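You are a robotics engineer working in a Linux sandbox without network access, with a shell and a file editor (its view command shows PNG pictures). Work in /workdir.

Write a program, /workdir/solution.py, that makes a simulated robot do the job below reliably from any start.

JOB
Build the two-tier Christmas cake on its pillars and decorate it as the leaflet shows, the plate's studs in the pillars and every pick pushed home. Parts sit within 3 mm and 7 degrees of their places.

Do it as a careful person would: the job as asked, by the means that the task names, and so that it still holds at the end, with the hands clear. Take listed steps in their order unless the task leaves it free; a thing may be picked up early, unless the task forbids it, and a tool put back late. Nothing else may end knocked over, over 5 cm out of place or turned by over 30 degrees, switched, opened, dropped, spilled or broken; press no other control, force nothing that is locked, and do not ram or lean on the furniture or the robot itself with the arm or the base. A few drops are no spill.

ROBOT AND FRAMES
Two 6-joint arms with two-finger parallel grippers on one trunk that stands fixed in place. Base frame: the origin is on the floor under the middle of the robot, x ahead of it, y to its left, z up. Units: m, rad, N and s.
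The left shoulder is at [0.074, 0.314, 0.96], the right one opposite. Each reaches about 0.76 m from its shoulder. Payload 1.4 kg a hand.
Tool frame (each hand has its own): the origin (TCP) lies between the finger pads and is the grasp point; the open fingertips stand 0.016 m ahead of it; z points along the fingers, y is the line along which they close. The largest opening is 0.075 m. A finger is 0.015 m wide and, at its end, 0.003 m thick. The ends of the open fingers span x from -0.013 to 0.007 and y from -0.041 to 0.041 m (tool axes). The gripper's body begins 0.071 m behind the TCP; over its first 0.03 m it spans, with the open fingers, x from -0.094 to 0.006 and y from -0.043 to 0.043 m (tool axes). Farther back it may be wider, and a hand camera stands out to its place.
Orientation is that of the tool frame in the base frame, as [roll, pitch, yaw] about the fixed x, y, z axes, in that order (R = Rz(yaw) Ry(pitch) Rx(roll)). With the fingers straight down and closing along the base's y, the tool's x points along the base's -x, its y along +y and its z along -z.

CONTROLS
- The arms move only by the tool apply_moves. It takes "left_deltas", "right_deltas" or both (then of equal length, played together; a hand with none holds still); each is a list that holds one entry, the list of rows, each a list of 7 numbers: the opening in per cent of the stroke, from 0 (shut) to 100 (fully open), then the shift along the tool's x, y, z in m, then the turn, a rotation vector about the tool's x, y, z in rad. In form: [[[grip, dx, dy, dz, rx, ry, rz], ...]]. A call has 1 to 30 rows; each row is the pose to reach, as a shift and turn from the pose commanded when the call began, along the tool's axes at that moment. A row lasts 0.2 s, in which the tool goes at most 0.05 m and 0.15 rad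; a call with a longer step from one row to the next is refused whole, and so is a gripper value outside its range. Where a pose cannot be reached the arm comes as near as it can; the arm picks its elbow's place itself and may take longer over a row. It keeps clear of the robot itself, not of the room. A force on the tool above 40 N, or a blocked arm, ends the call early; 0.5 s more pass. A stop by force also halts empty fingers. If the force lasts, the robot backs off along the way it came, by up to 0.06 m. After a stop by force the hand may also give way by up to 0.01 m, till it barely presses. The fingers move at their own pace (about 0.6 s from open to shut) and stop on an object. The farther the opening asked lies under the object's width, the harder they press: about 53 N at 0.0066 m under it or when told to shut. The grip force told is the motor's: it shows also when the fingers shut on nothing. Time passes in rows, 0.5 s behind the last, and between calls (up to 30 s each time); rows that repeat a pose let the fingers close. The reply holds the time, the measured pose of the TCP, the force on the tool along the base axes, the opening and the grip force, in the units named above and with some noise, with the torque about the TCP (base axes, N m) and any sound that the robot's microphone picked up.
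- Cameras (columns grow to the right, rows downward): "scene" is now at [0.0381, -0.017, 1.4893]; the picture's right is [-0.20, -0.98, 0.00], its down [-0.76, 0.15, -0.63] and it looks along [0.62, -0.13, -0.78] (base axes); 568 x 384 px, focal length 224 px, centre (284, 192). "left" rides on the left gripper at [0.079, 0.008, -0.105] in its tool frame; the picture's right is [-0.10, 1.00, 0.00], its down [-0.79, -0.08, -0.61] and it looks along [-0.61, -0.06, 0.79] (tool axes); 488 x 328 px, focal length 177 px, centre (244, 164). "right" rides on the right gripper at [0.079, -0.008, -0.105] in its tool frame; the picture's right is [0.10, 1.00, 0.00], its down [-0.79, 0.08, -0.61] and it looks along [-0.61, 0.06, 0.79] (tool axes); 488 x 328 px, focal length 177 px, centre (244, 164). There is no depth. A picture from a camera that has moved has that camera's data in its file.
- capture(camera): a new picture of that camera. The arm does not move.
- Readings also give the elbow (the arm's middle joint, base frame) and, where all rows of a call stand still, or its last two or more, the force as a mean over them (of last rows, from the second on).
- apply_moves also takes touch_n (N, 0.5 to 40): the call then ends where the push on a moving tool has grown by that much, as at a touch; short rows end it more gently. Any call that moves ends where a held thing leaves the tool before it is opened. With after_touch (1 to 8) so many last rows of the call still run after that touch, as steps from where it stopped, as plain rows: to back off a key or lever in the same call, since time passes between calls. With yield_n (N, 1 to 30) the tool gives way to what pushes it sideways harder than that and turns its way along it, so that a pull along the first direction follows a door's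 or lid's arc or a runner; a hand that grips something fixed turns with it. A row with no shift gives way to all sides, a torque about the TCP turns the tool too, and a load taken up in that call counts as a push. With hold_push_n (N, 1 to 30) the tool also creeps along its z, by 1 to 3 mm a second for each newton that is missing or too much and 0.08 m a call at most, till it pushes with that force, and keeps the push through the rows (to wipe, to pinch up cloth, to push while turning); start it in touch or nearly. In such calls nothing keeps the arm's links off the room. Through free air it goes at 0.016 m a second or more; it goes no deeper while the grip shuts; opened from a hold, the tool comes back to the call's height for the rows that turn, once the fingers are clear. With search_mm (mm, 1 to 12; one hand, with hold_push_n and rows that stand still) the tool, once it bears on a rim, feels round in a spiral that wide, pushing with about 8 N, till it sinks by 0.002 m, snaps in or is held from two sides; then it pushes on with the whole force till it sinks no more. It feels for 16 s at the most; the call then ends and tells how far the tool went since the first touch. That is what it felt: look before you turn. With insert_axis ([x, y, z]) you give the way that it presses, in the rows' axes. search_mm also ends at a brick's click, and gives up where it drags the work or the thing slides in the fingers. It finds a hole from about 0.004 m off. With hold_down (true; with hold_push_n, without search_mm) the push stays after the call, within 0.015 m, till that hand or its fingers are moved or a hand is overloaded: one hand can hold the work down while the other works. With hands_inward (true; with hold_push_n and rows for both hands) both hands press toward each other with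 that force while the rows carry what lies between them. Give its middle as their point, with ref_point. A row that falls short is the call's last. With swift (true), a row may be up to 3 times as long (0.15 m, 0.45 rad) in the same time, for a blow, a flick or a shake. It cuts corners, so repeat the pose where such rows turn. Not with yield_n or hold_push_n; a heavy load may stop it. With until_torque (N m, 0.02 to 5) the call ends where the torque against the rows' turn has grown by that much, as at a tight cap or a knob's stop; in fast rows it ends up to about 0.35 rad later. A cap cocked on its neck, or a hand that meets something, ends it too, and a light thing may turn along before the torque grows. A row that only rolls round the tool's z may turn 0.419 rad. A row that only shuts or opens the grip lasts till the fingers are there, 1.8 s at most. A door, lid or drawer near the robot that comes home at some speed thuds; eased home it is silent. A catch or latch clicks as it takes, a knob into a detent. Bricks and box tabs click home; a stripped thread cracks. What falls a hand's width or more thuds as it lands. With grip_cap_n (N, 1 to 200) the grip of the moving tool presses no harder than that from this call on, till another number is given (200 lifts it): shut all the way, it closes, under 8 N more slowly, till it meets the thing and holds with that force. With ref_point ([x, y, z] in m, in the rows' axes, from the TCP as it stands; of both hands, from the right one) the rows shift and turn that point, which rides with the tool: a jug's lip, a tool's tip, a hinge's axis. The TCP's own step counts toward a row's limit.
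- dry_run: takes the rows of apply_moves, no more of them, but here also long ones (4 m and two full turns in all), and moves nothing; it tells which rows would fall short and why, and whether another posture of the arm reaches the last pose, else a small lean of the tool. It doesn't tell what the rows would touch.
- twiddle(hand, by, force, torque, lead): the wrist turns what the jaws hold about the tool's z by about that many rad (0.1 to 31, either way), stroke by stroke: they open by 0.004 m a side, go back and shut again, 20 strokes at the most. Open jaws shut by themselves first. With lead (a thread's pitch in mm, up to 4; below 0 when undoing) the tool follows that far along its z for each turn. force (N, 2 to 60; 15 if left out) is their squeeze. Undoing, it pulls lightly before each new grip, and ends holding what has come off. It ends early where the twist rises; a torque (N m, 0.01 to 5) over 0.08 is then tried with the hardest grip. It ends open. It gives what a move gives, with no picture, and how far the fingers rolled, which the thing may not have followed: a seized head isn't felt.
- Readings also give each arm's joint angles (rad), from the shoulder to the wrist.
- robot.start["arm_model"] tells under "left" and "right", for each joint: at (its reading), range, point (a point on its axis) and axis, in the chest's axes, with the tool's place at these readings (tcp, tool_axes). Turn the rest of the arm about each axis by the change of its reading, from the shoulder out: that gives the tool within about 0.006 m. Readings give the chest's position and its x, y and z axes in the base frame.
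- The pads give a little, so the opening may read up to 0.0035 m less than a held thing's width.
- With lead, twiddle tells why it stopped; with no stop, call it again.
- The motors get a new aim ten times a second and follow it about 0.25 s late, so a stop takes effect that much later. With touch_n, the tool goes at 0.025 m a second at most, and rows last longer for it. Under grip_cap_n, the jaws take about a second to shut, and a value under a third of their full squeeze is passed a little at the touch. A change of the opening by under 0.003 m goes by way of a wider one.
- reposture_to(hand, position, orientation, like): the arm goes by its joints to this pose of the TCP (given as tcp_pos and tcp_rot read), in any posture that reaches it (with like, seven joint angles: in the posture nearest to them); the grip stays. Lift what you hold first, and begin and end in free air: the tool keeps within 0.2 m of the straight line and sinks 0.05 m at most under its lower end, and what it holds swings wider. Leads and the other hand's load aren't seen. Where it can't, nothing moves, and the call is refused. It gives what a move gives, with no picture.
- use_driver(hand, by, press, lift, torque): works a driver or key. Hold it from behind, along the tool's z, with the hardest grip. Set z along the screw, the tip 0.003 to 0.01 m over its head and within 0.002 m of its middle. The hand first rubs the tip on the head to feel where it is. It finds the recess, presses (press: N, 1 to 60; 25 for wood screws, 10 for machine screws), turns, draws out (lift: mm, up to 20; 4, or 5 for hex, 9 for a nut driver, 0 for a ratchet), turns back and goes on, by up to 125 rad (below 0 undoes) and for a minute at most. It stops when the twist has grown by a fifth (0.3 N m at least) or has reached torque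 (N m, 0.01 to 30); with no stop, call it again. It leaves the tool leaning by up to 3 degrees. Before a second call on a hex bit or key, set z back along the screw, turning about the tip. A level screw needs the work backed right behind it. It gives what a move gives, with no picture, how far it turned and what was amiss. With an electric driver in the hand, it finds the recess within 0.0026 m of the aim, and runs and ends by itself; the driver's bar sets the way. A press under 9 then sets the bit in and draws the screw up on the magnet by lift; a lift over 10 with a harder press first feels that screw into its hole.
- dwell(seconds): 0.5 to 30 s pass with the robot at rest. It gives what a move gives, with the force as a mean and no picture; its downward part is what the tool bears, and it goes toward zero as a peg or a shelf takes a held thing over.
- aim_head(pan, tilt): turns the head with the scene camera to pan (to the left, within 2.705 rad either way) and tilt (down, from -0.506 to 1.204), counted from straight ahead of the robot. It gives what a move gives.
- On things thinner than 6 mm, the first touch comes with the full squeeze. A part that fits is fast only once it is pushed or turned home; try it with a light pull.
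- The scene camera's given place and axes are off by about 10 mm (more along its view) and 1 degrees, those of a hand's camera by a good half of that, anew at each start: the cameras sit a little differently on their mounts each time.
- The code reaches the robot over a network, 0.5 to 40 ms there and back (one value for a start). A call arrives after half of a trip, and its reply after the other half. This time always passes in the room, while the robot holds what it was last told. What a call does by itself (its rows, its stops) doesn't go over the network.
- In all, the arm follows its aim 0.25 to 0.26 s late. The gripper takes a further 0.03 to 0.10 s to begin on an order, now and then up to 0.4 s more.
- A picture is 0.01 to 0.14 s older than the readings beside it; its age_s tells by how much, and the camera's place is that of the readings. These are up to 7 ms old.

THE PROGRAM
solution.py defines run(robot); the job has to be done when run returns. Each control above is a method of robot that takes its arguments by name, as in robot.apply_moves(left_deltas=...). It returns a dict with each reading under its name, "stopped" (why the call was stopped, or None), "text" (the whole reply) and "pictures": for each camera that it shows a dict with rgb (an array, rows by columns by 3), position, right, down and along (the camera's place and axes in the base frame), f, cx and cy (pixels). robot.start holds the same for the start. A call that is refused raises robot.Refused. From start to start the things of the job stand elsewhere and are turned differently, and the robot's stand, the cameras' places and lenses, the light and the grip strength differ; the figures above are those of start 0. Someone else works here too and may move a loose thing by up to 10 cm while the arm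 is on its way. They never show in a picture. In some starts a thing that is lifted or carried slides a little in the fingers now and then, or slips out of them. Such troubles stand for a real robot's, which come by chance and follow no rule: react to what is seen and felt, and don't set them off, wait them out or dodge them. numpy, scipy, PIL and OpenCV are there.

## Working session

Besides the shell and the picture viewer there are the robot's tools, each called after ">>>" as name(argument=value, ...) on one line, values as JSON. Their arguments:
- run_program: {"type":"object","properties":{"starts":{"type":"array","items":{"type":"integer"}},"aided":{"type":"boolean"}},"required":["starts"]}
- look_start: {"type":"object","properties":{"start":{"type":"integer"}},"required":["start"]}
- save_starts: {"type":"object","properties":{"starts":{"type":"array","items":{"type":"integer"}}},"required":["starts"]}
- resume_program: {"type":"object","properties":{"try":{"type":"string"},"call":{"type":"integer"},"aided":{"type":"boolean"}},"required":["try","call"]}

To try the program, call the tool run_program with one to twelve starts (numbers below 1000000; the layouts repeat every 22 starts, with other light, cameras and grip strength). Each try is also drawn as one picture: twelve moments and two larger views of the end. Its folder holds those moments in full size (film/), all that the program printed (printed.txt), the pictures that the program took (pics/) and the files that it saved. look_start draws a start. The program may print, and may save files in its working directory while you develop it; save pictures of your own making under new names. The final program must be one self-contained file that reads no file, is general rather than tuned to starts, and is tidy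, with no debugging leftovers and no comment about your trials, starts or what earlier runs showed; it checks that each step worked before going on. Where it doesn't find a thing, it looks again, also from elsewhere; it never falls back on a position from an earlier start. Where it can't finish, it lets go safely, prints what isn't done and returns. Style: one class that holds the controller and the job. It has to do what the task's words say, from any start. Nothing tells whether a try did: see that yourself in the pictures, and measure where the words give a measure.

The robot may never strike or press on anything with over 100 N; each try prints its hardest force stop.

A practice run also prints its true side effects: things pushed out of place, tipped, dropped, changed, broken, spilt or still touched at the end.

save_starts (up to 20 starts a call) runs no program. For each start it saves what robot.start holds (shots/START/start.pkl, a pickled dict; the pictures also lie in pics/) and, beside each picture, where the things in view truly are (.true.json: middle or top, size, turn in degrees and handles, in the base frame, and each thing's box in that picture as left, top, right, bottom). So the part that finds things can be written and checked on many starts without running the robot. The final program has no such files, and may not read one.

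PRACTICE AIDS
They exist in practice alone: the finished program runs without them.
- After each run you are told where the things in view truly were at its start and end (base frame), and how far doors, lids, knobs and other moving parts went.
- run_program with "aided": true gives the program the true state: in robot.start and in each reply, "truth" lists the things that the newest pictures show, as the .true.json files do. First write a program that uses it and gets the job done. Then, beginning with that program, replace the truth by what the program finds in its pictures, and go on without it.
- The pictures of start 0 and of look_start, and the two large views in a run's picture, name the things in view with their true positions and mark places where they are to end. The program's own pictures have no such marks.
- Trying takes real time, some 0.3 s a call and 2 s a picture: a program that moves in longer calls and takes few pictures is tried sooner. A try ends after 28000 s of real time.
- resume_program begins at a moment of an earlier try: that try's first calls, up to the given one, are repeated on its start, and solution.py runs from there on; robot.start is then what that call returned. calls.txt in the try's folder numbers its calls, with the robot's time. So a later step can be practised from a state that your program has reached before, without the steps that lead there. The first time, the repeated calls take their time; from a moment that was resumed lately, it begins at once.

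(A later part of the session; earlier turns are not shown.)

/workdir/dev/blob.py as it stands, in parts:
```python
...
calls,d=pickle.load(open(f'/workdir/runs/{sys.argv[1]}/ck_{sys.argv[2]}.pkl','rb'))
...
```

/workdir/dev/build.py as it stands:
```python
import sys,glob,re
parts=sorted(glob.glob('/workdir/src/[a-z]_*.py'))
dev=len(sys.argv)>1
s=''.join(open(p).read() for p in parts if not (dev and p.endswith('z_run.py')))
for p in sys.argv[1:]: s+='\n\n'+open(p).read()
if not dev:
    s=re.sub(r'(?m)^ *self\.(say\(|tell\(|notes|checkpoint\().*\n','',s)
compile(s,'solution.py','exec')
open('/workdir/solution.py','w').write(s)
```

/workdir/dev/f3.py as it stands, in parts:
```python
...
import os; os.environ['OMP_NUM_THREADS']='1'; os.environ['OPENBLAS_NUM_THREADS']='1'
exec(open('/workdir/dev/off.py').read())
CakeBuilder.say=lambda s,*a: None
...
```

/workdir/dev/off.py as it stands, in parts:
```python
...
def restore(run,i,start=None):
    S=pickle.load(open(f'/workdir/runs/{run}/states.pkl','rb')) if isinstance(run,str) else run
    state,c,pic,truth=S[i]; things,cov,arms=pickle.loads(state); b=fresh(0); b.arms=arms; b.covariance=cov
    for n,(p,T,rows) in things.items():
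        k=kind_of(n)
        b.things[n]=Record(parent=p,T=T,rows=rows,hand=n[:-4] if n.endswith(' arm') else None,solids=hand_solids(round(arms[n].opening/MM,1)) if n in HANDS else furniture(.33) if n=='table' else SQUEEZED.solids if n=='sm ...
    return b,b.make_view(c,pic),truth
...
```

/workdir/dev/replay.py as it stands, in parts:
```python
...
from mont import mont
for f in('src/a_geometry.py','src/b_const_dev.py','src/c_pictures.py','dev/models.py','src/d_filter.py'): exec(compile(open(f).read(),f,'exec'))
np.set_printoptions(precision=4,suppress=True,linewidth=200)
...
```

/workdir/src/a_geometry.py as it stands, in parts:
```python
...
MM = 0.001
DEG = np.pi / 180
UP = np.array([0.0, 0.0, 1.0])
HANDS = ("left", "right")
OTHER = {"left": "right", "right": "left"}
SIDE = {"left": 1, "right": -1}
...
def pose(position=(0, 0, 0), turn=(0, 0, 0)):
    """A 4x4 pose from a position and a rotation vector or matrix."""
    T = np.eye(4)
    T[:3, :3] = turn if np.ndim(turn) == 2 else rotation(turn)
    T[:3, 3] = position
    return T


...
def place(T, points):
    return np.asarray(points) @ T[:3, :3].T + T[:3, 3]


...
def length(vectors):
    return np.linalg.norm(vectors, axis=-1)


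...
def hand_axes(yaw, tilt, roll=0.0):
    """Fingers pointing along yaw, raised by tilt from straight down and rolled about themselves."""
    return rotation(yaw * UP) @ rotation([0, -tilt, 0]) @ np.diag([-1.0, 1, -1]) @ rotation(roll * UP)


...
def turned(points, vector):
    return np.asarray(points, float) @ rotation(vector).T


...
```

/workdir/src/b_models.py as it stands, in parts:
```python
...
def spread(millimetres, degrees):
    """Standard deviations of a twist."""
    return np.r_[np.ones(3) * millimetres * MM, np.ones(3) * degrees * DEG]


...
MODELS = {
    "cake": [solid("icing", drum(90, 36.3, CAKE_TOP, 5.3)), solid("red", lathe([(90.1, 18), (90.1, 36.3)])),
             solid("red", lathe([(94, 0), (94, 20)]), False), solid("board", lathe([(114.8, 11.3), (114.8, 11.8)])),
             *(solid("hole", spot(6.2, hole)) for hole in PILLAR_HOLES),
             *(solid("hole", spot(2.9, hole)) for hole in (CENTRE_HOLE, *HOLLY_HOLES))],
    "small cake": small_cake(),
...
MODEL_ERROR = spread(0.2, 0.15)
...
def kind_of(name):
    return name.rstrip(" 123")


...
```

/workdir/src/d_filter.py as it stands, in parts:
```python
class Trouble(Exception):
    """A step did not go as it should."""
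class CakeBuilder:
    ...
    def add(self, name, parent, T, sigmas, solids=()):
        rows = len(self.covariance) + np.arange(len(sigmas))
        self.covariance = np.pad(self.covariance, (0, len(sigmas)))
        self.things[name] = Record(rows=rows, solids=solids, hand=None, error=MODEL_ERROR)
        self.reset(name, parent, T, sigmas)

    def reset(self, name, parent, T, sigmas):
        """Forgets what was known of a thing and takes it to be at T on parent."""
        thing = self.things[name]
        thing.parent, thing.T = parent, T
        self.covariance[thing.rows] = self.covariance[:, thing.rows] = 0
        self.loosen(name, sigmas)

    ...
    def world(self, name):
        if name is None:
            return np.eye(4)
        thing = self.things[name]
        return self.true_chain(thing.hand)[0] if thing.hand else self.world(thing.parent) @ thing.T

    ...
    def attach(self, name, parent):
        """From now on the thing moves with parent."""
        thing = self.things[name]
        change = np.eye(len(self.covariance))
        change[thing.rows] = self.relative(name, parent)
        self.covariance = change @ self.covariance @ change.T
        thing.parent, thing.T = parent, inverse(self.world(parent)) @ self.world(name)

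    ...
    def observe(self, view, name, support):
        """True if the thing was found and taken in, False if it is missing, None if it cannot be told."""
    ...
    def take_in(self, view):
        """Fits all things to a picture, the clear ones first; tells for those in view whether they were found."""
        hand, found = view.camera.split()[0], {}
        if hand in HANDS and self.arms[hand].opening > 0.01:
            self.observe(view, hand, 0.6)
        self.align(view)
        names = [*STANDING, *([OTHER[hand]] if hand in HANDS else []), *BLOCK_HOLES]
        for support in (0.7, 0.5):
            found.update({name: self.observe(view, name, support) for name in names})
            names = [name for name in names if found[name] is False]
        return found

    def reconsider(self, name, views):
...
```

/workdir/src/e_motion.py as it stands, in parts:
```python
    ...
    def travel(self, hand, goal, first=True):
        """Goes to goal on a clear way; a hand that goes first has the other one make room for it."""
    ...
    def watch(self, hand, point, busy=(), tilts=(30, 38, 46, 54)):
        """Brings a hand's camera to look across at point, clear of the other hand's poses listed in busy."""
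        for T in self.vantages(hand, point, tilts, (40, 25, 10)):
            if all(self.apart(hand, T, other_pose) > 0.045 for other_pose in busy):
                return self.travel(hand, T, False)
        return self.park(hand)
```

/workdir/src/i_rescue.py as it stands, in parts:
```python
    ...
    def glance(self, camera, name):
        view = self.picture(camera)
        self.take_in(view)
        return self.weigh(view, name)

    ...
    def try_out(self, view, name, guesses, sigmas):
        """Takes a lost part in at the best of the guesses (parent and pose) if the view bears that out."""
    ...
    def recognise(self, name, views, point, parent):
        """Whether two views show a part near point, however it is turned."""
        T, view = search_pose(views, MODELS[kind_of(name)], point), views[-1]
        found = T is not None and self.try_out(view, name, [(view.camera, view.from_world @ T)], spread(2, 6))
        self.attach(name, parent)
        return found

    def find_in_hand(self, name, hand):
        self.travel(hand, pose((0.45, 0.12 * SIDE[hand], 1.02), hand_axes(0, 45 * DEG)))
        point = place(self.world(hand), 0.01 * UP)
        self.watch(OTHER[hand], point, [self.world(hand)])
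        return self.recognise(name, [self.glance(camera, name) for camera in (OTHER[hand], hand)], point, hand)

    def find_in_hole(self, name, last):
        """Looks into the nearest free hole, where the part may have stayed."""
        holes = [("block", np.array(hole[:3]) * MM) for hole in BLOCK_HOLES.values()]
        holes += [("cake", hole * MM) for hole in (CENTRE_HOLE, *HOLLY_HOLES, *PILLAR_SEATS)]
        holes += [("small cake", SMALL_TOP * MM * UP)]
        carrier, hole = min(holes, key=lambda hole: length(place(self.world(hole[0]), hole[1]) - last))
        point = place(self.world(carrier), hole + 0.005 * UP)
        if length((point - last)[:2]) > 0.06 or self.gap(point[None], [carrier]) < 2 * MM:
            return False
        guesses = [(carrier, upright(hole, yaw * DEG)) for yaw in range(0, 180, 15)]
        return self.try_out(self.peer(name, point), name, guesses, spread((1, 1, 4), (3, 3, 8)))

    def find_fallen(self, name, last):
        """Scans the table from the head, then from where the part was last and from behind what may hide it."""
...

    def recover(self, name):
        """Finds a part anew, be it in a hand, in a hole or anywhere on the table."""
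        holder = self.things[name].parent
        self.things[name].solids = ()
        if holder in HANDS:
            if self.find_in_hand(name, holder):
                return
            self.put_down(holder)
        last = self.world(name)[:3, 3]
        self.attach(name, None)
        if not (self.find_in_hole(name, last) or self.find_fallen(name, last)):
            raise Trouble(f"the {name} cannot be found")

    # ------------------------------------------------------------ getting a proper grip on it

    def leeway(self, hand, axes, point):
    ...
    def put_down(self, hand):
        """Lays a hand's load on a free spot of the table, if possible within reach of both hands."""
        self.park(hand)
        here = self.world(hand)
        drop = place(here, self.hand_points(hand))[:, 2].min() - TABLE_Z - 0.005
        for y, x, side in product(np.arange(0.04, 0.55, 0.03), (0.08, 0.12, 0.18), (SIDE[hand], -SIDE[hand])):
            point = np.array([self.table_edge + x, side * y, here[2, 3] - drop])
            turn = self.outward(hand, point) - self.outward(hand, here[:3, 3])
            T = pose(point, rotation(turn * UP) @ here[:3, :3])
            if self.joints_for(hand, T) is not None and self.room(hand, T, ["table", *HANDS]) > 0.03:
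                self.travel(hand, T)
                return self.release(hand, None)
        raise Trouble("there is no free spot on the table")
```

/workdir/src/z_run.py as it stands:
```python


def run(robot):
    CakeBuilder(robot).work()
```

View /tmp/z.png

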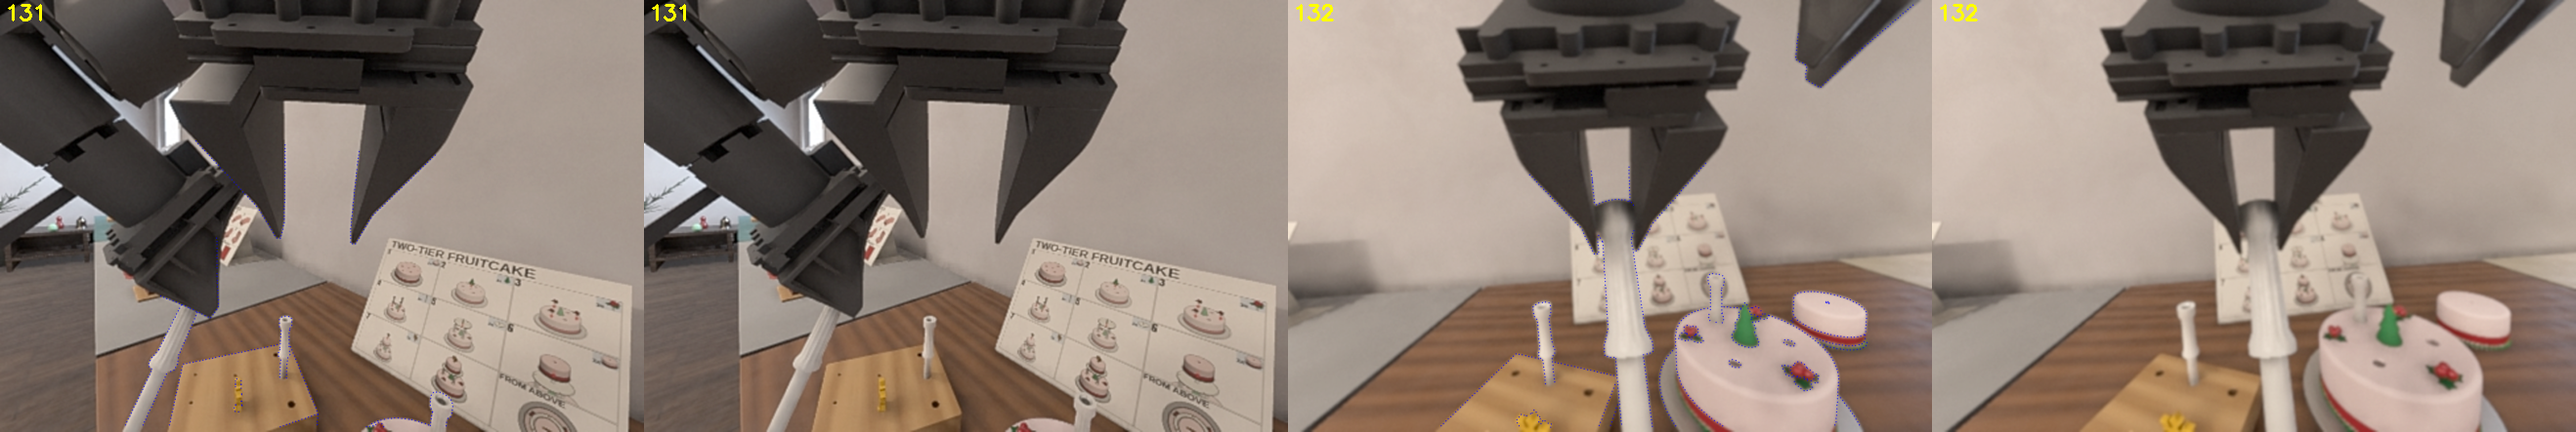

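```bash
cd /workdir && sed -n 126,140p src/b_models.py; cat > /tmp/q2.py <<'E'
import glob,re,numpy as np
num=lambda s:[float(x) for x in re.findall(r'-?\d+\.?\d*',s)]
for r in sorted(glob.glob('/workdir/runs/06[79]_*')+glob.glob('/workdir/runs/070_*')):
    L=open(r+'/log.txt').read().split('\n'); out=[]; 
    for k,l in enumerate(L):
        if ' carry [' in l and ' 6.5 span' in l:
            v=num(l.split(' carry ')[1]); 
            if L[k+1].find(' held ')>0:
                h=num(L[k+1].split(' held ')[1])
                out.append('z%2.0f p%3.0f sp%2.0f/%2.0f lag%2.0f,%2.0f dz%3.0f F%.1f'%(-h[8],h[10],v[5],h[12],v[7],-v[13],v[8]-v[14],(v[10]-v[16])/2))
            elif 'carry [' in L[k-1] and ' 12.0 0.0' in L[k-1]: out.append('[sp%2.0f F%.1f]'%(v[5],(v[10]-v[16])/2))
    print(r[-3:],' | '.join(out[:4]), '...' if len(out)>4 else '')
E
python3 /tmp/q2.py; sed -n '/def track/,/def slide/p' src/e_motion.py
```

```text
           for kind, thick in (("tree", 4), ("snowflake", 4), ("pillar", 12))}
PINCHES["holly"] = Record(holds=[(leaf + turn, polar(out, leaf * DEG, 1.5)) for leaf in (90, 210, 330)
                                 for turn, out in ((90, 3.4), (270, 3.4), (0, -9), (180, -9))],
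                          pad=(1.5, 0, 10), opening=44, snug=40, width=(24, 36), force=12, draw=20)
# The small cake between both hands: the push and its weight in N, the hands' opening and their distance in m.
SQUEEZE, WEIGHT, CLASP, SPAN = 6.5, 5.0, 0.038, 0.074
CLASP_TILT, CLASP_HEIGHT, CARRIED = 59 * DEG, 0.033, 0.02
RISE = np.array([0, 0, 1, 0, 0])
# Off the table the hands go flatter, so that only the fingertips touch the cake and not the fingers' smooth backs.
LIFT = np.array([0, 0, 0.05, 0, 16 * DEG])
SQUEEZED = Record(solids=small_cake(0.82), error=spread((0.3, 4, 0.3), 0.15))
FINGERTIPS = np.array([-0.0039, 0, 0.016])
ATTEMPTS = 7
STANDING = {"cake": 0, "block": 0, "small cake": 0, "plate": STUD}  # heights of their origins over the table

110  
111 [sp70 F7.6] | z40 p -0 sp72/77 lag 4, 4 dz -2 F3.8 | z42 p -1 sp72/75 lag 4, 4 dz -7 F4.7 | z44 p -3 sp70/74 lag 6, 5 dz -0 F6.0 
112 [sp72 F8.8] | z37 p -4 sp73/76 lag 4, 3 dz -2 F4.7 | z39 p -2 sp73/75 lag 5, 2 dz-10 F6.3 | z41 p -0 sp70/72 lag 4, 6 dz  1 F7.0 
113 [sp71 F8.0] | z38 p -2 sp71/75 lag 5, 4 dz -5 F4.6 | z40 p -2 sp72/73 lag 5, 4 dz-10 F4.6 | z41 p -3 sp71/75 lag 4, 5 dz -8 F5.8 
114 [sp71 F6.8] | z37 p -5 sp72/75 lag 3, 5 dz  1 F3.0 | z38 p -3 sp72/75 lag 5, 3 dz-10 F4.8 | z39 p -2 sp70/76 lag 5, 5 dz -6 F6.0 
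115 [sp71 F8.0] | z38 p -4 sp71/75 lag 4, 5 dz -1 F5.0 | z41 p -8 sp73/75 lag 4, 4 dz -8 F4.5 | z42 p -7 sp70/74 lag 6, 4 dz -4 F6.3 
116 [sp73 F6.8] | z39 p-12 sp74/78 lag 4, 1 dz -3 F4.1 | z41 p-12 sp71/75 lag 4, 5 dz  2 F4.7 | z43 p-10 sp67/73 lag 7, 6 dz -6 F6.3 
117 [sp72 F7.0] | z37 p -5 sp72/77 lag 4, 4 dz  0 F3.9 | z39 p -3 sp71/73 lag 6, 4 dz -6 F4.9 | z39 p -4 sp69/73 lag 6, 5 dz  7 F5.8 
118 [sp72 F8.8] | z37 p -1 sp72/75 lag 4, 4 dz -2 F3.7 | z38 p -1 sp72/74 lag 5, 4 dz -6 F5.7 | z39 p -0 sp69/73 lag 4, 7 dz -2 F7.8 
119 [sp72 F9.2] | z37 p -3 sp72/77 lag 4, 4 dz  2 F2.9 | z40 p -1 sp73/74 lag 5, 2 dz -5 F5.9 | z41 p -6 sp72/73 lag 6, 3 dz -5 F6.4 
120 [sp72 F9.1] | z36 p  0 sp73/79 lag 3, 4 dz  1 F3.6 | z37 p  1 sp72/76 lag 4, 4 dz -2 F6.6 | z38 p  2 sp70/74 lag 4, 5 dz  4 F7.2 
121 [sp69 F7.3] | z39 p -3 sp72/77 lag 5, 4 dz -2 F3.8 | z41 p -4 sp71/73 lag 4, 5 dz -3 F5.2 | z42 p -5 sp70/76 lag 5, 6 dz -2 F5.4 
110 [sp70 F7.0] | z42 p -1 sp72/77 lag 6, 2 dz -7 F4.2 | [sp70 F6.5] | z38 p -1 sp72/77 lag 5, 3 dz -5 F4.6 ...
122 [sp72 F8.0] | z36 p -1 sp72/79 lag 4, 4 dz -3 F3.8 | z38 p  0 sp71/75 lag 5, 5 dz -9 F6.2 | z39 p -2 sp66/74 lag 8, 6 dz  2 F6.0 
123 [sp71 F8.3] | z37 p -3 sp72/78 lag 4, 5 dz  4 F2.9 | z40 p -0 sp69/74 lag 6, 5 dz -6 F5.3 | z41 p -0 sp66/72 lag 6, 9 dz  6 F6.3 
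124 [sp72 F8.2] | z38 p -5 sp72/76 lag 4, 4 dz -0 F3.1 | z40 p -3 sp72/74 lag 5, 3 dz -6 F5.0 | z41 p -2 sp70/75 lag 4, 6 dz  2 F5.8 
125 [sp71 F6.6] | z38 p -6 sp71/77 lag 5, 4 dz -1 F3.5 | z41 p -4 sp72/74 lag 5, 3 dz -5 F5.2 | z42 p -3 sp70/74 lag 6, 4 dz  1 F6.5 
126 [sp71 F7.4] | z40 p -2 sp72/78 lag 4, 5 dz  0 F3.1 | z45 p -0 sp70/71 lag 6, 5 dz -8 F5.8 | z46 p  3 sp69/73 lag 5, 6 dz -2 F4.7 
127 [sp73 F7.1] | z37 p  2 sp73/78 lag 4, 2 dz -3 F4.2 | z41 p -6 sp73/74 lag 5, 2 dz -7 F5.2 | z45 p -4 sp72/74 lag 7, 3 dz-14 F5.4 
128 [sp70 F7.2] | z38 p -4 sp73/77 lag 4, 3 dz -4 F3.4 | z40 p -4 sp71/74 lag 5, 4 dz -4 F5.5 | z41 p -8 sp69/75 lag 6, 6 dz -4 F5.2 
129 [sp73 F7.9] | z36 p -4 sp74/77 lag 3, 3 dz -2 F2.8 | z37 p -5 sp74/76 lag 4, 3 dz -6 F4.5 | z39 p -1 sp71/74 lag 5, 4 dz -1 F6.4 
130 [sp71 F8.2] | z37 p -4 sp71/75 lag 4, 5 dz  6 F3.3 | z39 p -1 sp70/72 lag 7, 2 dz -5 F5.3 | z41 p  3 sp67/72 lag 8, 5 dz -2 F6.4 
131 [sp72 F8.2] | z37 p -5 sp72/79 lag 5, 3 dz -2 F3.8 | z39 p -6 sp71/76 lag 4, 5 dz -4 F5.1 | z40 p -5 sp68/74 lag 7, 5 dz -5 F7.2 
132 [sp70 F8.0] | z38 p -2 sp74/77 lag 5, 1 dz -3 F3.9 | z42 p -6 sp73/74 lag 4, 3 dz -7 F5.6 | z43 p -7 sp72/77 lag 4, 5 dz -1 F6.4 
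133 [sp70 F8.7] | z37 p  1 sp72/77 lag 5, 3 dz  1 F3.8 | z39 p  2 sp72/75 lag 5, 4 dz -8 F5.8 | z39 p  1 sp69/74 lag 5, 6 dz  6 F7.6 
134  
135 [sp72 F6.5] | z40 p -4 sp72/77 lag 4, 4 dz -3 F3.7 | z43 p -1 sp72/75 lag 6, 3 dz-12 F4.7 | z44 p -1 sp71/74 lag 6, 4 dz -2 F5.8 
136 [sp71 F8.7] | z38 p -2 sp72/77 lag 4, 4 dz -0 F4.3 | z40 p -0 sp72/75 lag 4, 3 dz -2 F5.6 | z40 p -0 sp71/75 lag 4, 5 dz -0 F6.8 
137 [sp71 F7.5] | z36 p -4 sp72/75 lag 4, 4 dz -0 F5.5 | z39 p -2 sp71/74 lag 5, 4 dz -4 F6.7 | z40 p -1 sp70/74 lag 6, 4 dz -1 F7.2 
138 [sp73 F7.6] | z37 p -6 sp73/79 lag 5, 2 dz -3 F4.8 | z39 p -7 sp71/75 lag 4, 5 dz -2 F5.5 | z40 p -9 sp68/74 lag 6, 6 dz -8 F5.4 
139 [sp72 F7.7] | z37 p -2 sp73/77 lag 4, 3 dz  1 F3.1 | z40 p -4 sp72/74 lag 4, 4 dz -4 F5.9 | z40 p -4 sp70/74 lag 5, 5 dz  2 F6.6 
140 [sp72 F7.5] | z37 p -1 sp72/77 lag 3, 5 dz  4 F4.3 | z39 p  2 sp72/75 lag 4, 4 dz -4 F6.5 | z39 p  2 sp69/74 lag 4, 7 dz  1 F7.8 
141 [sp71 F7.7] | z38 p -1 sp72/76 lag 5, 3 dz  1 F3.4 | z40 p -0 sp72/74 lag 4, 3 dz -2 F6.6 | z40 p  1 sp70/72 lag 5, 4 dz -4 F7.2 
142 [sp73 F8.3] | z37 p -2 sp73/78 lag 3, 4 dz  4 F4.8 | z39 p  2 sp73/76 lag 3, 3 dz  0 F7.2 | z40 p  3 sp72/74 lag 4, 4 dz  6 F6.3 
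143 [sp71 F6.9] | z38 p -4 sp72/77 lag 3, 5 dz -1 F3.8 | z40 p -4 sp71/76 lag 4, 5 dz -5 F6.0 | z41 p -2 sp69/75 lag 6, 5 dz  0 F6.3 
149 [sp73 F6.5] | z40 p-10 sp73/76 lag 6, 2 dz -4 F3.9 | [sp73 F6.5] | z41 p  1 sp72/76 lag 4, 3 dz -1 F3.2 ...
    def track(self, hand, poses):
        """Motor angles that take the hand truly through poses."""
        path, near = [], self.arms[hand].joints
        for T in poses:
            near, miss = self.solve(hand, T @ inverse(self.things[hand].T), near, self.joint_error(hand))
            if miss > 3 * MM:
                raise Trouble(f"the {hand} hand cannot reach that far")
            path.append(near)
        return path

    def slide(self, hand, goal, step=0.015, learn=0.7):
```

```bash
cd /workdir && sed -n '1,135p' src/e_motion.py; grep -n "FRICTION\|STIFF\|SAG\|JOINT_PLAY" src/b_models.py src/a_geometry.py; cat /tmp/t13.py; cat dev/blob.py; grep -n "checkpoint small" runs/070_start149/log.txt runs/069_start127/log.txt runs/069_start126/log.txt
```

```text
    # ------------------------------------------------------------ moving

    def reach(self, hand, goal):
        """Motor angles that put the hand truly at goal, and about how much farther the arm could go there."""
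        arm = self.arms[hand]
        flange = goal @ inverse(self.things[hand].T)
        outward = place(flange, (0, 0, -0.19)) - arm.points[0]
        if length(outward) > 0.62:
            return None, -1.0
        near = np.array([-np.arctan2(outward[1], outward[0]), 0.6, 1.5, 0.2, np.pi / 2, 0])
        motors, miss = self.solve(hand, flange, near, self.joint_error(hand))
        if miss > 1e-4:
            return None, -1.0
        _, shoulder, elbow, wrist, *_ = self.chain(hand, motors)[1]
        stretch = length(elbow - shoulder) + length(wrist - elbow) - length(wrist - shoulder)
        return motors, min(stretch, 0.1 * (abs(arm.limits.T - motors).min() - 0.03))

    def joints_for(self, hand, goal, spare=8 * MM):
        motors, left = self.reach(hand, goal)
        return motors if left > spare else None

    def hand_at(self, hand, motors):
        return self.chain(hand, motors + self.joint_error(hand))[0] @ self.things[hand].T

    def command(self, tracks, **options):
        """Sends each hand's list of poses as rows; False if some were out of reach."""
        rows, short, before = [], [], [self.arms[hand].command for hand in tracks]
        for poses in zip(*tracks.values()):
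            steps = np.array([to_twist(inverse(A) @ B) for A, B in zip(before, poses)])
            count = int(max(length(steps[:, :3]).max() / 0.048, length(steps[:, 3:]).max() / 0.14)) + 1
            rows += [[A @ from_twist(step * (k + 1) / count) for A, step in zip(before, steps)] for k in range(count)]
            before = poses
        for first in range(0, len(rows), 30):
            deltas = {}
            for hand, poses in zip(tracks, zip(*rows[first:first + 30])):
                arm = self.arms[hand]
                deltas[hand + "_deltas"] = [[[arm.grip, *to_twist(inverse(arm.command) @ T).tolist()] for T in poses]]
                arm.command = poses[-1]
            self.take_reading(self.robot.apply_moves(**deltas, **options))
            stop = self.reading["stopped"]
            if stop:
                self.restate(HANDS)
                raise Trouble(f"the robot was {stop}")
            short += [hand for hand in tracks if f"{hand} hand out of reach" in self.reading["text"]]
        self.restate(set(short))
        return not short

    def restate(self, hands):
        """Tells arms outright to stay where they are, since rows count from a command that the robot has changed."""
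        for hand in hands:
            arm = self.arms[hand]
            arm.command = self.chain(hand, np.clip(arm.joints + self.lead(hand, arm.joints), *arm.limits.T))[0]
            turn = Rotation.from_matrix(arm.command[:3, :3]).as_euler("xyz")
            try:
                self.take_reading(self.robot.reposture_to(hand=hand, position=arm.command[:3, 3].tolist(),
                                                          orientation=turn.tolist(), like=self.reading[hand + "_joint angles"]))
            except self.robot.Refused:
                self.tell('REPOSTURE REFUSED', hand)
                arm.command = self.chain(hand, arm.joints)[0]

    def lead(self, hand, joints):
        """How far the motors' aims must be ahead of the soft joints, for their sag, their friction and the hand's push."""
        arm = self.arms[hand]
        T, points, axes = self.chain(hand, joints)
        return arm.bias + arm.sense * JOINT_FRICTION + np.cross(axes, T[:3, 3] - points) @ arm.push / JOINT_STIFFNESS

    def leading(self, hand, path):
        """Poses to command so that the joints go along path."""
        arm, poses = self.arms[hand], []
        old_lead = self.solve(hand, arm.command, arm.joints)[0] - arm.joints
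        shares = np.r_[eased(6), np.ones(len(path))]
        for joints, step, share in zip(path, np.diff([arm.joints, *path], axis=0), shares):
            arm.sense = np.clip(arm.sense + step / 0.001, -1, 1)
            poses.append(self.chain(hand, joints + share * self.lead(hand, joints) + (1 - share) * old_lead)[0])
        return poses + poses[-1:] * 3

    def follow(self, paths, learn=0.7):
        """Takes the motors along their paths and learns a share of what they fall short by."""
        if self.command({hand: self.leading(hand, path) for hand, path in paths.items()}):
            for hand, path in paths.items():
                arm = self.arms[hand]
                arm.bias = np.clip(arm.bias + learn * (path[-1] - arm.joints), -MOST_BIAS, MOST_BIAS)

    def relax(self, hand):
        """Stops pushing."""
        self.follow({hand: [self.arms[hand].joints] * 6}, 0.0)

    def track(self, hand, poses):
        """Motor angles that take the hand truly through poses."""
        path, near = [], self.arms[hand].joints
        for T in poses:
            near, miss = self.solve(hand, T @ inverse(self.things[hand].T), near, self.joint_error(hand))
            if miss > 3 * MM:
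                raise Trouble(f"the {hand} hand cannot reach that far")
            path.append(near)
        return path

    def slide(self, hand, goal, step=0.015, learn=0.7):
        """Moves straight to goal."""
        self.follow({hand: self.track(hand, between(self.world(hand), goal, step))}, learn)

    def withdraw(self, hand, shift):
        """Moves by a shift along the hand's own axes, and toward the shoulder if it would end out of reach."""
        joints = self.raised(hand, self.world(hand) @ pose(shift), 0)
        if joints is None:
            raise Trouble(f"the {hand} hand cannot draw back")
        self.slide(hand, self.hand_at(hand, joints))

    def creep(self, hand, goal, step, way=-UP, most=7 * MM, point=(0, 0, 0)):
        """Takes a point of the hand along way to its goal in steps that each correct the last.

        False if the hand is held back by more than most.
        """
        arm = self.arms[hand]
        lag = way @ (arm.command - self.world(hand))[:3, 3]
        left = way @ (place(goal, point) - place(self.world(hand), point))
        marks = np.linspace(left, 0, max(int(abs(left) / step), 2) + 2)
        for mark, next_mark in zip(marks, marks[1:]):
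            here = self.world(hand)
            shift = (mark - next_mark) * way + 0.5 * (place(goal, point) - mark * way - place(here, point))
            axes = rotation(0.3 * rotation_vector(goal @ inverse(here))) @ arm.command[:3, :3]
            self.command({hand: [pose(place(arm.command, point) + shift - axes @ point, axes)]})
            if way @ (arm.command - self.world(hand))[:3, 3] > lag + most:
                return False
        return True

    def set_grip(self, hand, opening, force=None):
        """Opens or shuts the fingers to a width in m."""
        arm = self.arms[hand]
        arm.grip = float(np.clip(opening / 0.075 * 100, 0, 100))
        self.command({hand: [arm.command] * (8 if force else 2)}, **({"grip_cap_n": force} if force else {}))

    # ------------------------------------------------------------ keeping clear

src/b_models.py:95:JOINT_PLAY = np.array([0.003, 0.0025, 0.003, 0.0035, 0.0035, 0.005])
src/b_models.py:96:JOINT_FRICTION = np.array([0.0003, 0.0025, 0.001, 0.010, 0.0045, 0.0035])  # lead that just sets a joint going
src/b_models.py:97:JOINT_STIFFNESS = np.array([200, 200, 200, 13, 13, 11])
def run(robot):
    b = resumed(robot, BLOB)
    try:
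        b.persist(b.survey); b.persist(b.stack); b.tell('END', list(b.seated))
    except Trouble as e: b.tell('GAVE UP', e)
    finally:
        b.flush(); b.save()
"""blob.py run tag [state index] -> /tmp/blob.py; prints the call to resume from"""
import sys,pickle,zlib,base64,re
calls,d=pickle.load(open(f'/workdir/runs/{sys.argv[1]}/ck_{sys.argv[2]}.pkl','rb'))
if len(sys.argv)>3:
    i=int(sys.argv[3]); S=pickle.load(open(f'/workdir/runs/{sys.argv[1]}/states.pkl','rb'))
    things,d['covariance'],d['arms']=pickle.loads(S[i][0])
    for n,(p,T,rows) in things.items(): d['things'][n].parent,d['things'][n].T=p,T
    L=open(f'/workdir/runs/{sys.argv[1]}/fits.txt').read().splitlines(); calls=int(L[i].split()[1][1:]); print(L[i][:60])
    while i+1<len(L) and int(L[i+1].split()[1][1:])==calls+1: i+=1; calls+=1
for n,t in d['things'].items():
    if n!='table' and t.solids: t.solids=()
for a in d['arms'].values(): a.opening=None
d['reading']={}
open('/tmp/blob.py','w').write('BLOB=%r\n'%base64.b85encode(zlib.compress(pickle.dumps((calls,d))))); print('call',calls)
runs/070_start149/log.txt:106:#208 c685 checkpoint small
runs/069_start127/log.txt:97:#187 c635 checkpoint small
runs/069_start126/log.txt:103:#198 c660 checkpoint small
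```

```bash
cd /workdir && python3 - <<'E'
s=open('src/i_rescue.py').read()
old=s[s.index('    def find_in_hand('):s.index('    def find_in_hole(')]
new='''    def find_in_hand(self, name, hand):
        """Looks at a hand from two sides for its load, first as it was held and then however it may be turned."""
        held = self.things[name].T
        self.travel(hand, pose((0.45, 0.12 * SIDE[hand], 1.02), hand_axes(0, 45 * DEG)))
        point = place(self.world(hand), 0.01 * UP)
        self.watch(OTHER[hand], point, [self.world(hand)])
        self.things[name].solids = ()
        views = [self.glance(camera, name) for camera in (OTHER[hand], hand)]
        if self.try_out(views[1], name, [(hand, held)], spread(3, 5)) and self.observe(views[0], name, 0.55) is not False:
            return True
        if self.recognise(name, views, point, hand):
            return True
        self.things[name].solids = MODELS[kind_of(name)]
        self.reset(name, hand, held, spread(3, 5))
        return False

'''
s=s.replace(old,new)
old=s[s.index('    def recover('):s.index('    # ------------------------------------------------------------ getting a proper')]
new='''    def recover(self, name):
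        """Finds a part anew, be it in a hand, in a hole or anywhere on the table."""
        thing = self.things[name]
        holder, held = thing.parent, thing.T
        if holder not in HANDS or not self.find_in_hand(name, holder):
            if holder in HANDS:
                self.put_down(holder)
            thing.solids, last = (), self.world(name)[:3, 3]
            self.attach(name, None)
            if not (self.find_in_hole(name, last) or self.find_fallen(name, last)):
                raise Trouble(f"the {name} cannot be found")
        if holder and thing.parent == holder and length((thing.T - held)[:3, 3]) < 3 * MM:
            thing.least_support = 0.3  # it had not moved, so it only shows badly

'''
s=s.replace(old,new)
s=s.replace('(0.08, 0.12, 0.18), (SIDE','(0.1, 0.14, 0.18), (SIDE')
open('src/i_rescue.py','w').write(s)
s=open('src/d_filter.py').read()
s=s.replace('Record(rows=rows, solids=solids, hand=None, error=MODEL_ERROR)','Record(rows=rows, solids=solids, hand=None, error=MODEL_ERROR, least_support=0.5)')
old='''        for support in (0.7, 0.5):
            found.update({name: self.observe(view, name, support) for name in names})
            names = [name for name in names if found[name] is False]
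        return found
'''
new='''        found = {name: self.observe(view, name, 0.7) for name in names}
        for name in names:
            if found[name] is False:
                found[name] = self.observe(view, name, self.things[name].least_support)
        return found
'''
assert old in s
s=s.replace(old,new).replace('hand, found = view.camera.split()[0], {}','hand = view.camera.split()[0]')
open('src/d_filter.py','w').write(s)
s=open('dev/off.py').read(); s=s.replace("Record(parent=p,T=T,","Record(least_support=.5,parent=p,T=T,"); open('dev/off.py','w').write(s)
s=open('dev/blob.py').read(); s=s.replace("for n,t in d['things'].items():\n","for n,t in d['things'].items():\n    t.least_support=getattr(t,'least_support',.5)\n"); open('dev/blob.py','w').write(s)
E
grep -n "def resumed" -A14 dev/harness.py; python3 dev/blob.py 070_start149 small; sed 's/^def run(robot):/SQUEEZE = 7.5\ndef run(robot):/' /tmp/t13.py > /tmp/t14.py; python3 dev/build.py dev/harness.py /tmp/blob.py /tmp/t14.py; python3 dev/names.py
```

```text
86:def resumed(robot, blob):
87-    import base64, zlib
88-    calls, d = pickle.loads(zlib.decompress(base64.b85decode(blob)))
89-    b = Dev.__new__(Dev); vars(b).update(d); b.robot = Spy(robot); b.robot.calls = calls; b.states = []; b.shots = 0
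90-    for n, t in b.things.items():
91-        if kind_of(n) in MODELS: t.solids = MODELS[kind_of(n)]
92-        t.error = MODEL_ERROR
93-    b.take_reading(robot.start)
94-    return b
call 685
undefined set()
self.? set()
unused {'__getattr__', 'felt', 'work', 'run'}
```

>>> resume_program(try="070_start149", call=685, aided=true)

```text
start 149: the program ran to its end; ended at 979 s after 82 calls; force stops 0; side effects: none; picture: runs/071_start149/film.png
truly, at the start (base frame, m): large fruit cake middle [0.596, -0.071, 0.783], turned -83.0 degrees; cake pillar middle [0.622, 0.253, 0.817], turned -92.0 degrees; holly pick middle [0.474, 0.254, 0.773], turned -92.0 degrees; cake pillar middle [0.619, 0.193, 0.817], turned -92.0 degrees; holly pick middle [0.471, 0.196, 0.773], turned -52.0 degrees; cake pillar middle [0.617, 0.133, 0.817], turned -92.0 degrees; holly pick middle [0.467, 0.137, 0.773], turned -12.0 degrees; sugar fir tree middle [0.538, 0.226, 0.792], turned -92.0 degrees; separator plate middle [0.542, -0.444, 0.763], turned -88.0 degrees; small fruit cake middle [0.647, -0.292, 0.77], turned -81.0 degrees; snowflake topper middle [0.536, 0.156, 0.789], turned -92.0 degrees
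truly, at the end (base frame, m): large fruit cake middle [0.596, -0.071, 0.783], turned -83.0 degrees; cake pillar middle [0.576, -0.119, 0.825], turned -133.0 degrees; holly pick middle [0.625, -0.009, 0.824], turned -122.0 degrees; cake pillar middle [0.564, -0.03, 0.825], turned -111.0 degrees; holly pick middle [0.531, -0.078, 0.824], turned -62.0 degrees; cake pillar middle [0.647, -0.064, 0.825], turned -85.0 degrees; holly pick middle [0.641, -0.125, 0.824], turned -73.0 degrees; sugar fir tree middle [0.596, -0.071, 0.843], turned -112.0 degrees; separator plate middle [0.596, -0.071, 0.912], turned -83.0 degrees; small fruit cake middle [0.597, -0.071, 0.932], turned -67.0 degrees; snowflake topper middle [0.536, 0.156, 0.789], turned -92.0 degrees; pillar block middle [0.549, 0.196, 0.758], turned -92.0 degrees; two-tier fruitcake leaflet middle [0.898, 0.07, 0.873], turned -98.0 degrees
```

```bash
cd /workdir; grep "held\|carry \[\|TROUBLE\|on peg" runs/071_start149/log.txt | cut -c1-175; sed -i 's/^SQUEEZE = .*/SQUEEZE = 9.0/' /tmp/t14.py; python3 dev/build.py dev/harness.py /tmp/blob.py /tmp/t14.py
```

```text
#5 c713 carry [427.8 -222.0 740.1] 20.0 0.0 span 121.7 (array([-2.1, -1.5, -2.9]), [0.8, 0.9, 1.3]) (array([2.2, -0.9, 1.6]), [-0.6, -0.3, 1.1])
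#7 c716 carry [427.8 -222.2 740.1] 12.0 0.0 span 101.6 (array([-0.2, 2.2, -3.0]), [-2.3, 1.8, 0.6]) (array([2.3, -0.9, 1.0]), [0.3, -0.9, -1.5])
#7 c717 carry [427.8 -222.2 740.1] 0.0 7.5 span 71.6 (array([3.1, 4.8, -5.5]), [0.1, 8.2, 3.3]) (array([0.3, -3.1, -2.1]), [-2.4, -6.4, 1.4])
#7 c718 carry [428.2 -220.6 790.1] 0.0 7.5 span 71.3 (array([2.7, 5.8, -1.7]), [3.5, 2.9, -3.4]) (array([1.3, -2.7, 0.3]), [0.7, -5.4, -3.7])
#9 c720 held [-167.0 -146.7 -112.0] [-2.6 -0.8 -16.8] [13.5 -0.3 -36.3 1.1 -1.5 -4.3] span 75.5 true [0.431, -0.216, 0.815] tilt 3 yaw -85.0 | est 0.4304 -0.2234 0.8162 lean 2
#9 c721 carry [428.2 -140.6 959.2] 0.0 7.5 span 70.8 (array([3.1, 5.5, -4.2]), [1.9, 5.1, -3.3]) (array([0.7, -3.4, -0.1]), [-1.2, -5.1, -3.0])
#11 c723 held [-163.6 -64.5 56.4] [0.9 -6.7 -19.9] [17.7 -0.2 -38.5 1.2 -6.9 -7.8] span 72.1 true [0.429, -0.138, 0.984] tilt 7 yaw -85.0 | est 0.4307 -0.1426 0.9844 lean 6.7 
#11 c724 carry [597.5 -77.9 961.4] 0.0 7.5 span 67.7 (array([2.1, 7.3, -7.5]), [-1.5, 6.8, -2.6]) (array([2.4, -5.1, -2.1]), [-4.3, -6.2, -3.4])
#13 c726 held [5.1 0.6 60.0] [5.3 -5.2 -8.4] [16.8 -1.6 -41.4 0.4 -5.3 -10.1] span 72.2 true [0.599, -0.072, 0.988] tilt 7 yaw -70.0 | est 0.6002 -0.0801 0.9878 lean 7.4 yaw -
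#15 c737 held [0.7 0.9 43.5] [-0.8 -2.3 -8.4] [17.8 -1.3 -43.2 0.6 -6.3 -11.3] span 73.0 true [0.597, -0.068, 0.972] tilt 3 yaw -68.0 | est 0.5977 -0.0768 0.9715 lean 2.4 yaw 
#17 c742 held [-1.1 3.2 40.9] [1.8 -1.4 -10.9] [17.4 -0.2 -44.0 0.6 -6.1 -11.6] span 72.6 true [0.595, -0.068, 0.969] tilt 2 yaw -70.0 | est 0.5962 -0.0758 0.9689 lean 2.3 yaw
#19 c747 held [0.5 1.2 44.0] [1.2 -1.7 -10.7] [17.5 0.3 -44.2 0.9 -6.1 -11.9] span 72.8 true [0.597, -0.07, 0.972] tilt 2 yaw -70.0 | est 0.5978 -0.0775 0.9720 lean 2.1 yaw -1
#21 c759 held [0.2 0.4 31.6] [-1.6 -3.0 -10.8] [19.0 0.7 -44.8 1.3 -8.0 -13.1] span 72.3 true [0.596, -0.07, 0.96] tilt 4 yaw -69.0 | est 0.5970 -0.0767 0.9596 lean 3.4 yaw -1
#21 c763 carry [597.5 -77.9 925.9] 20.0 0.0 span 118.5 (array([1.0, 0.8, 3.8]), [3.8, -1.4, -1.5]) (array([-1.0, -0.7, 1.0]), [4.0, -1.0, 0.1])
#25 c767 == on peg [-0.4 -0.2 -0.5 0.1 0.1 -1.7] true [0.597, -0.071, 0.932] tilt 0 yaw -67.0 | est 0.5982 -0.0782 0.9317 lean 0.3 yaw 34
```

>>> resume_program(try="070_start149", call=685, aided=true)

```text
start 149: the program ran to its end; ended at 1330 s after 263 calls; force stops 0; side effects: none; picture: runs/072_start149/film.png
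truly, at the start (base frame, m): large fruit cake middle [0.596, -0.071, 0.783], turned -83.0 degrees; cake pillar middle [0.622, 0.253, 0.817], turned -92.0 degrees; holly pick middle [0.474, 0.254, 0.773], turned -92.0 degrees; cake pillar middle [0.619, 0.193, 0.817], turned -92.0 degrees; holly pick middle [0.471, 0.196, 0.773], turned -52.0 degrees; cake pillar middle [0.617, 0.133, 0.817], turned -92.0 degrees; holly pick middle [0.467, 0.137, 0.773], turned -12.0 degrees; sugar fir tree middle [0.538, 0.226, 0.792], turned -92.0 degrees; separator plate middle [0.542, -0.444, 0.763], turned -88.0 degrees; small fruit cake middle [0.647, -0.292, 0.77], turned -81.0 degrees; snowflake topper middle [0.536, 0.156, 0.789], turned -92.0 degrees
truly, at the end (base frame, m): large fruit cake middle [0.596, -0.071, 0.783], turned -83.0 degrees; cake pillar middle [0.576, -0.119, 0.825], turned -133.0 degrees; holly pick middle [0.625, -0.009, 0.824], turned -122.0 degrees; cake pillar middle [0.565, -0.029, 0.825], turned -111.0 degrees; holly pick middle [0.531, -0.078, 0.824], turned -62.0 degrees; holly pick middle [0.641, -0.125, 0.824], turned -73.0 degrees; separator plate middle [0.597, -0.07, 0.912], turned -83.0 degrees; small fruit cake middle [0.598, -0.07, 0.932], turned -62.0 degrees; snowflake topper middle [0.536, 0.156, 0.789], turned -92.0 degrees; pillar block middle [0.549, 0.196, 0.758], turned -92.0 degrees; two-tier fruitcake leaflet middle [0.898, 0.07, 0.873], turned -98.0 degrees
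Setback: the small cake slides in the hands.
Setback: the small cake is not home.
Setback: the small cake is not home.
Setback: the small cake is not home.
Setback: the small cake is not home.
Setback: the small cake is not home.
Setback: the small cake is not home.
```

```bash
cd /workdir; uptime; ps aux --sort=-%cpu | head -4 | cut -c1-150; grep "held\|carry \[\|TROUBLE\|on peg\|settle" runs/072_start149/log.txt | sed -E 's/\(array.*//' | cut -c1-185
```

```text
 10:57:25 up 19:28,  0 users,  load average: 0.25, 0.15, 0.12
USER       PID %CPU %MEM    VSZ   RSS TTY      STAT START   TIME COMMAND
root     12746  0.5  0.0      0     0 ?        I    04:47   2:10 [kdamond.0]
root         1  0.5  0.3  69224 15932 ?        S<Ll Dec23   6:00 /process_api --firecracker-init --addr 0.0.0.0:2024 --max-ws-buffer-size 32768 --bloc
#5 c713 carry [426.0 -222.4 740.1] 20.0 0.0 span 120.4 
#7 c716 carry [426.0 -222.4 740.1] 12.0 0.0 span 104.0 
#7 c717 carry [426.0 -222.4 740.1] 0.0 9.0 span 68.7 
#7 c718 carry [426.1 -221.1 790.1] 0.0 9.0 span 68.8 
#9 c720 held [-165.0 -149.4 -110.8] [-3.3 -5.6 -16.3] [17.5 -2.0 -36.5 -0.5 -6.0 -4.7] span 73.4 true [0.431, -0.218, 0.817] tilt 6 yaw -84.0 | est 0.4301 -0.2256 0.8172 lean 6.5 yaw -1
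#9 c721 carry [426.1 -141.1 959.4] 0.0 9.0 span 68.1 
#11 c723 held [-160.6 -64.9 57.5] [5.2 -14.9 -21.9] [23.9 -2.1 -39.5 -0.3 -14.6 -8.9] span 68.7 true [0.429, -0.139, 0.984] tilt 16 yaw -86.0 | est 0.4292 -0.1447 0.9846 lean 15.7 yaw -
#11 c723 == TROUBLE in hands 68.7
#11 c724 carry [426.1 -141.1 967.4] 0.0 9.0 span 68.5 
#11 c725 carry [426.1 -221.1 801.5] 0.0 9.0 span 68.1 
#11 c726 carry [426.0 -222.4 746.6] 0.0 9.0 span 63.7 
#11 c731 carry [426.0 -222.4 746.6] 20.0 0.0 span 118.4 
#11 c731 == TROUBLE the small cake slides in the hands 956.5
#14 c747 carry [430.0 -223.4 740.2] 20.0 0.0 span 119.3 
#16 c750 carry [430.0 -223.6 740.1] 12.0 0.0 span 102.9 
#16 c751 carry [430.0 -223.6 740.1] 0.0 9.0 span 64.7 
#16 c752 carry [429.9 -223.5 790.0] 0.0 9.0 span 66.4 
#18 c754 held [-167.9 -147.2 -110.4] [0.4 0.1 -17.3] [13.0 -0.8 -38.0 -0.6 -0.2 -4.2] span 69.9 true [0.431, -0.219, 0.817] tilt 0 yaw -83.0 | est 0.4301 -0.2260 0.8176 lean 0.4 yaw -17
#18 c755 carry [429.9 -143.5 960.7] 0.0 9.0 span 67.0 
#20 c757 held [-159.0 -66.6 59.0] [4.0 -12.3 -21.8] [22.3 -1.5 -41.0 -0.8 -11.9 -8.5] span 66.7 true [0.432, -0.14, 0.986] tilt 13 yaw -84.0 | est 0.4323 -0.1462 0.9863 lean 12.9 yaw -2
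#20 c758 carry [598.0 -78.6 963.6] 0.0 9.0 span 64.4 
#22 c760 held [5.9 3.2 61.5] [6.8 -6.3 -10.8] [18.4 -2.4 -45.2 -2.7 -6.8 -10.9] span 68.7 true [0.599, -0.071, 0.99] tilt 9 yaw -68.0 | est 0.6003 -0.0789 0.9891 lean 9.2 yaw -11 1036.8
#26 c774 held [11.2 -0.7 45.4] [-1.8 -16.0 -3.3] [29.4 -2.4 -45.7 -1.9 -20.0 -3.4] span 68.7 true [0.6, -0.069, 0.973] tilt 16 yaw -70.0 | est 0.6010 -0.0782 0.9722 lean 16.1 yaw -3 104
#28 c780 held [1.9 0.5 37.8] [-1.0 -13.7 -6.1] [28.2 -1.7 -46.5 -1.8 -18.7 -3.1] span 68.1 true [0.592, -0.068, 0.965] tilt 14 yaw -72.0 | est 0.5929 -0.0773 0.9649 lean 13.7 yaw -6 105
#30 c787 held [-0.7 2.0 41.2] [-0.7 -15.3 -5.5] [29.9 -1.3 -46.3 -1.1 -20.6 -3.9] span 68.4 true [0.588, -0.067, 0.968] tilt 15 yaw -71.0 | est 0.5896 -0.0759 0.9682 lean 15.3 yaw -6 10
#32 c792 held [0.5 1.4 44.2] [-0.4 -16.3 -6.7] [30.6 -0.8 -46.1 -0.8 -21.5 -4.5] span 68.2 true [0.589, -0.068, 0.971] tilt 16 yaw -72.0 | est 0.5903 -0.0765 0.9710 lean 16.3 yaw -7 106
#34 c804 held [0.4 0.0 32.1] [0.8 -18.8 -4.8] [32.4 -1.6 -46.5 -0.4 -23.9 -6.1] span 67.3 true [0.589, -0.07, 0.959] tilt 19 yaw -69.0 | est 0.5891 -0.0787 0.9585 lean 18.8 yaw -5 1076.
#34 c809 carry [598.0 -78.6 925.7] 20.0 0.0 span 119.0 
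#38 c814 == on peg [0.4 -1.4 23.0 -18.1 -21.4 -3.0] true [0.584, -0.07, 0.952] tilt 29 yaw -71.0 | est 0.5854 -0.0778 0.9515 lean 28.2 yaw 36
#38 c839 settle right 32.4 [3.3, 0.2, 4.0]
#42 c847 == on peg [-0.1 -6.7 19.3 -10.8 -22.2 -3.6] true [0.586, -0.071, 0.952] tilt 25 yaw -66.0 | est 0.5897 -0.0857 0.9486 lean 24.7 yaw 35
#42 c847 == TROUBLE the small cake is not home 1129.7
#47 c859 == on peg [1.4 -6.0 19.9 -10.6 -23.5 -5.4] true [0.586, -0.071, 0.952] tilt 25 yaw -66.0 | est 0.5899 -0.0847 0.9490 lean 25.9 yaw 33
#47 c900 settle right 29.2 [2.1, 0.6, 1.1]
#51 c907 == on peg [0.3 -3.5 -1.0 0.7 -1.5 0.4] true [0.598, -0.07, 0.932] tilt 0 yaw -62.0 | est 0.6001 -0.0820 0.9311 lean 1.6 yaw 36
#51 c907 == TROUBLE the small cake is not home 1220.3
#56 c918 == on peg [1.1 -4.5 -2.0 1.1 -2.4 -0.6] true [0.598, -0.07, 0.932] tilt 0 yaw -62.0 | est 0.6012 -0.0829 0.9300 lean 2.6 yaw 36
#56 c918 == TROUBLE the small cake is not home 1247.9
#61 c928 == on peg [1.2 -4.5 -2.0 1.1 -2.5 -1.3] true [0.598, -0.07, 0.932] tilt 0 yaw -62.0 | est 0.6013 -0.0830 0.9301 lean 2.7 yaw 35
#61 c928 == TROUBLE the small cake is not home 1274.7
#66 c938 == on peg [1.1 -4.8 -2.2 1.0 -2.3 -1.5] true [0.598, -0.07, 0.932] tilt 0 yaw -62.0 | est 0.6016 -0.0833 0.9299 lean 2.4 yaw 35
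#66 c938 == TROUBLE the small cake is not home 1301.6
#71 c948 == on peg [1.2 -4.6 -2.2 1.1 -2.4 -1.9] true [0.598, -0.07, 0.932] tilt 0 yaw -62.0 | est 0.6016 -0.0832 0.9299 lean 2.5 yaw 34
#71 c948 == TROUBLE the small cake is not home 1328.5
```

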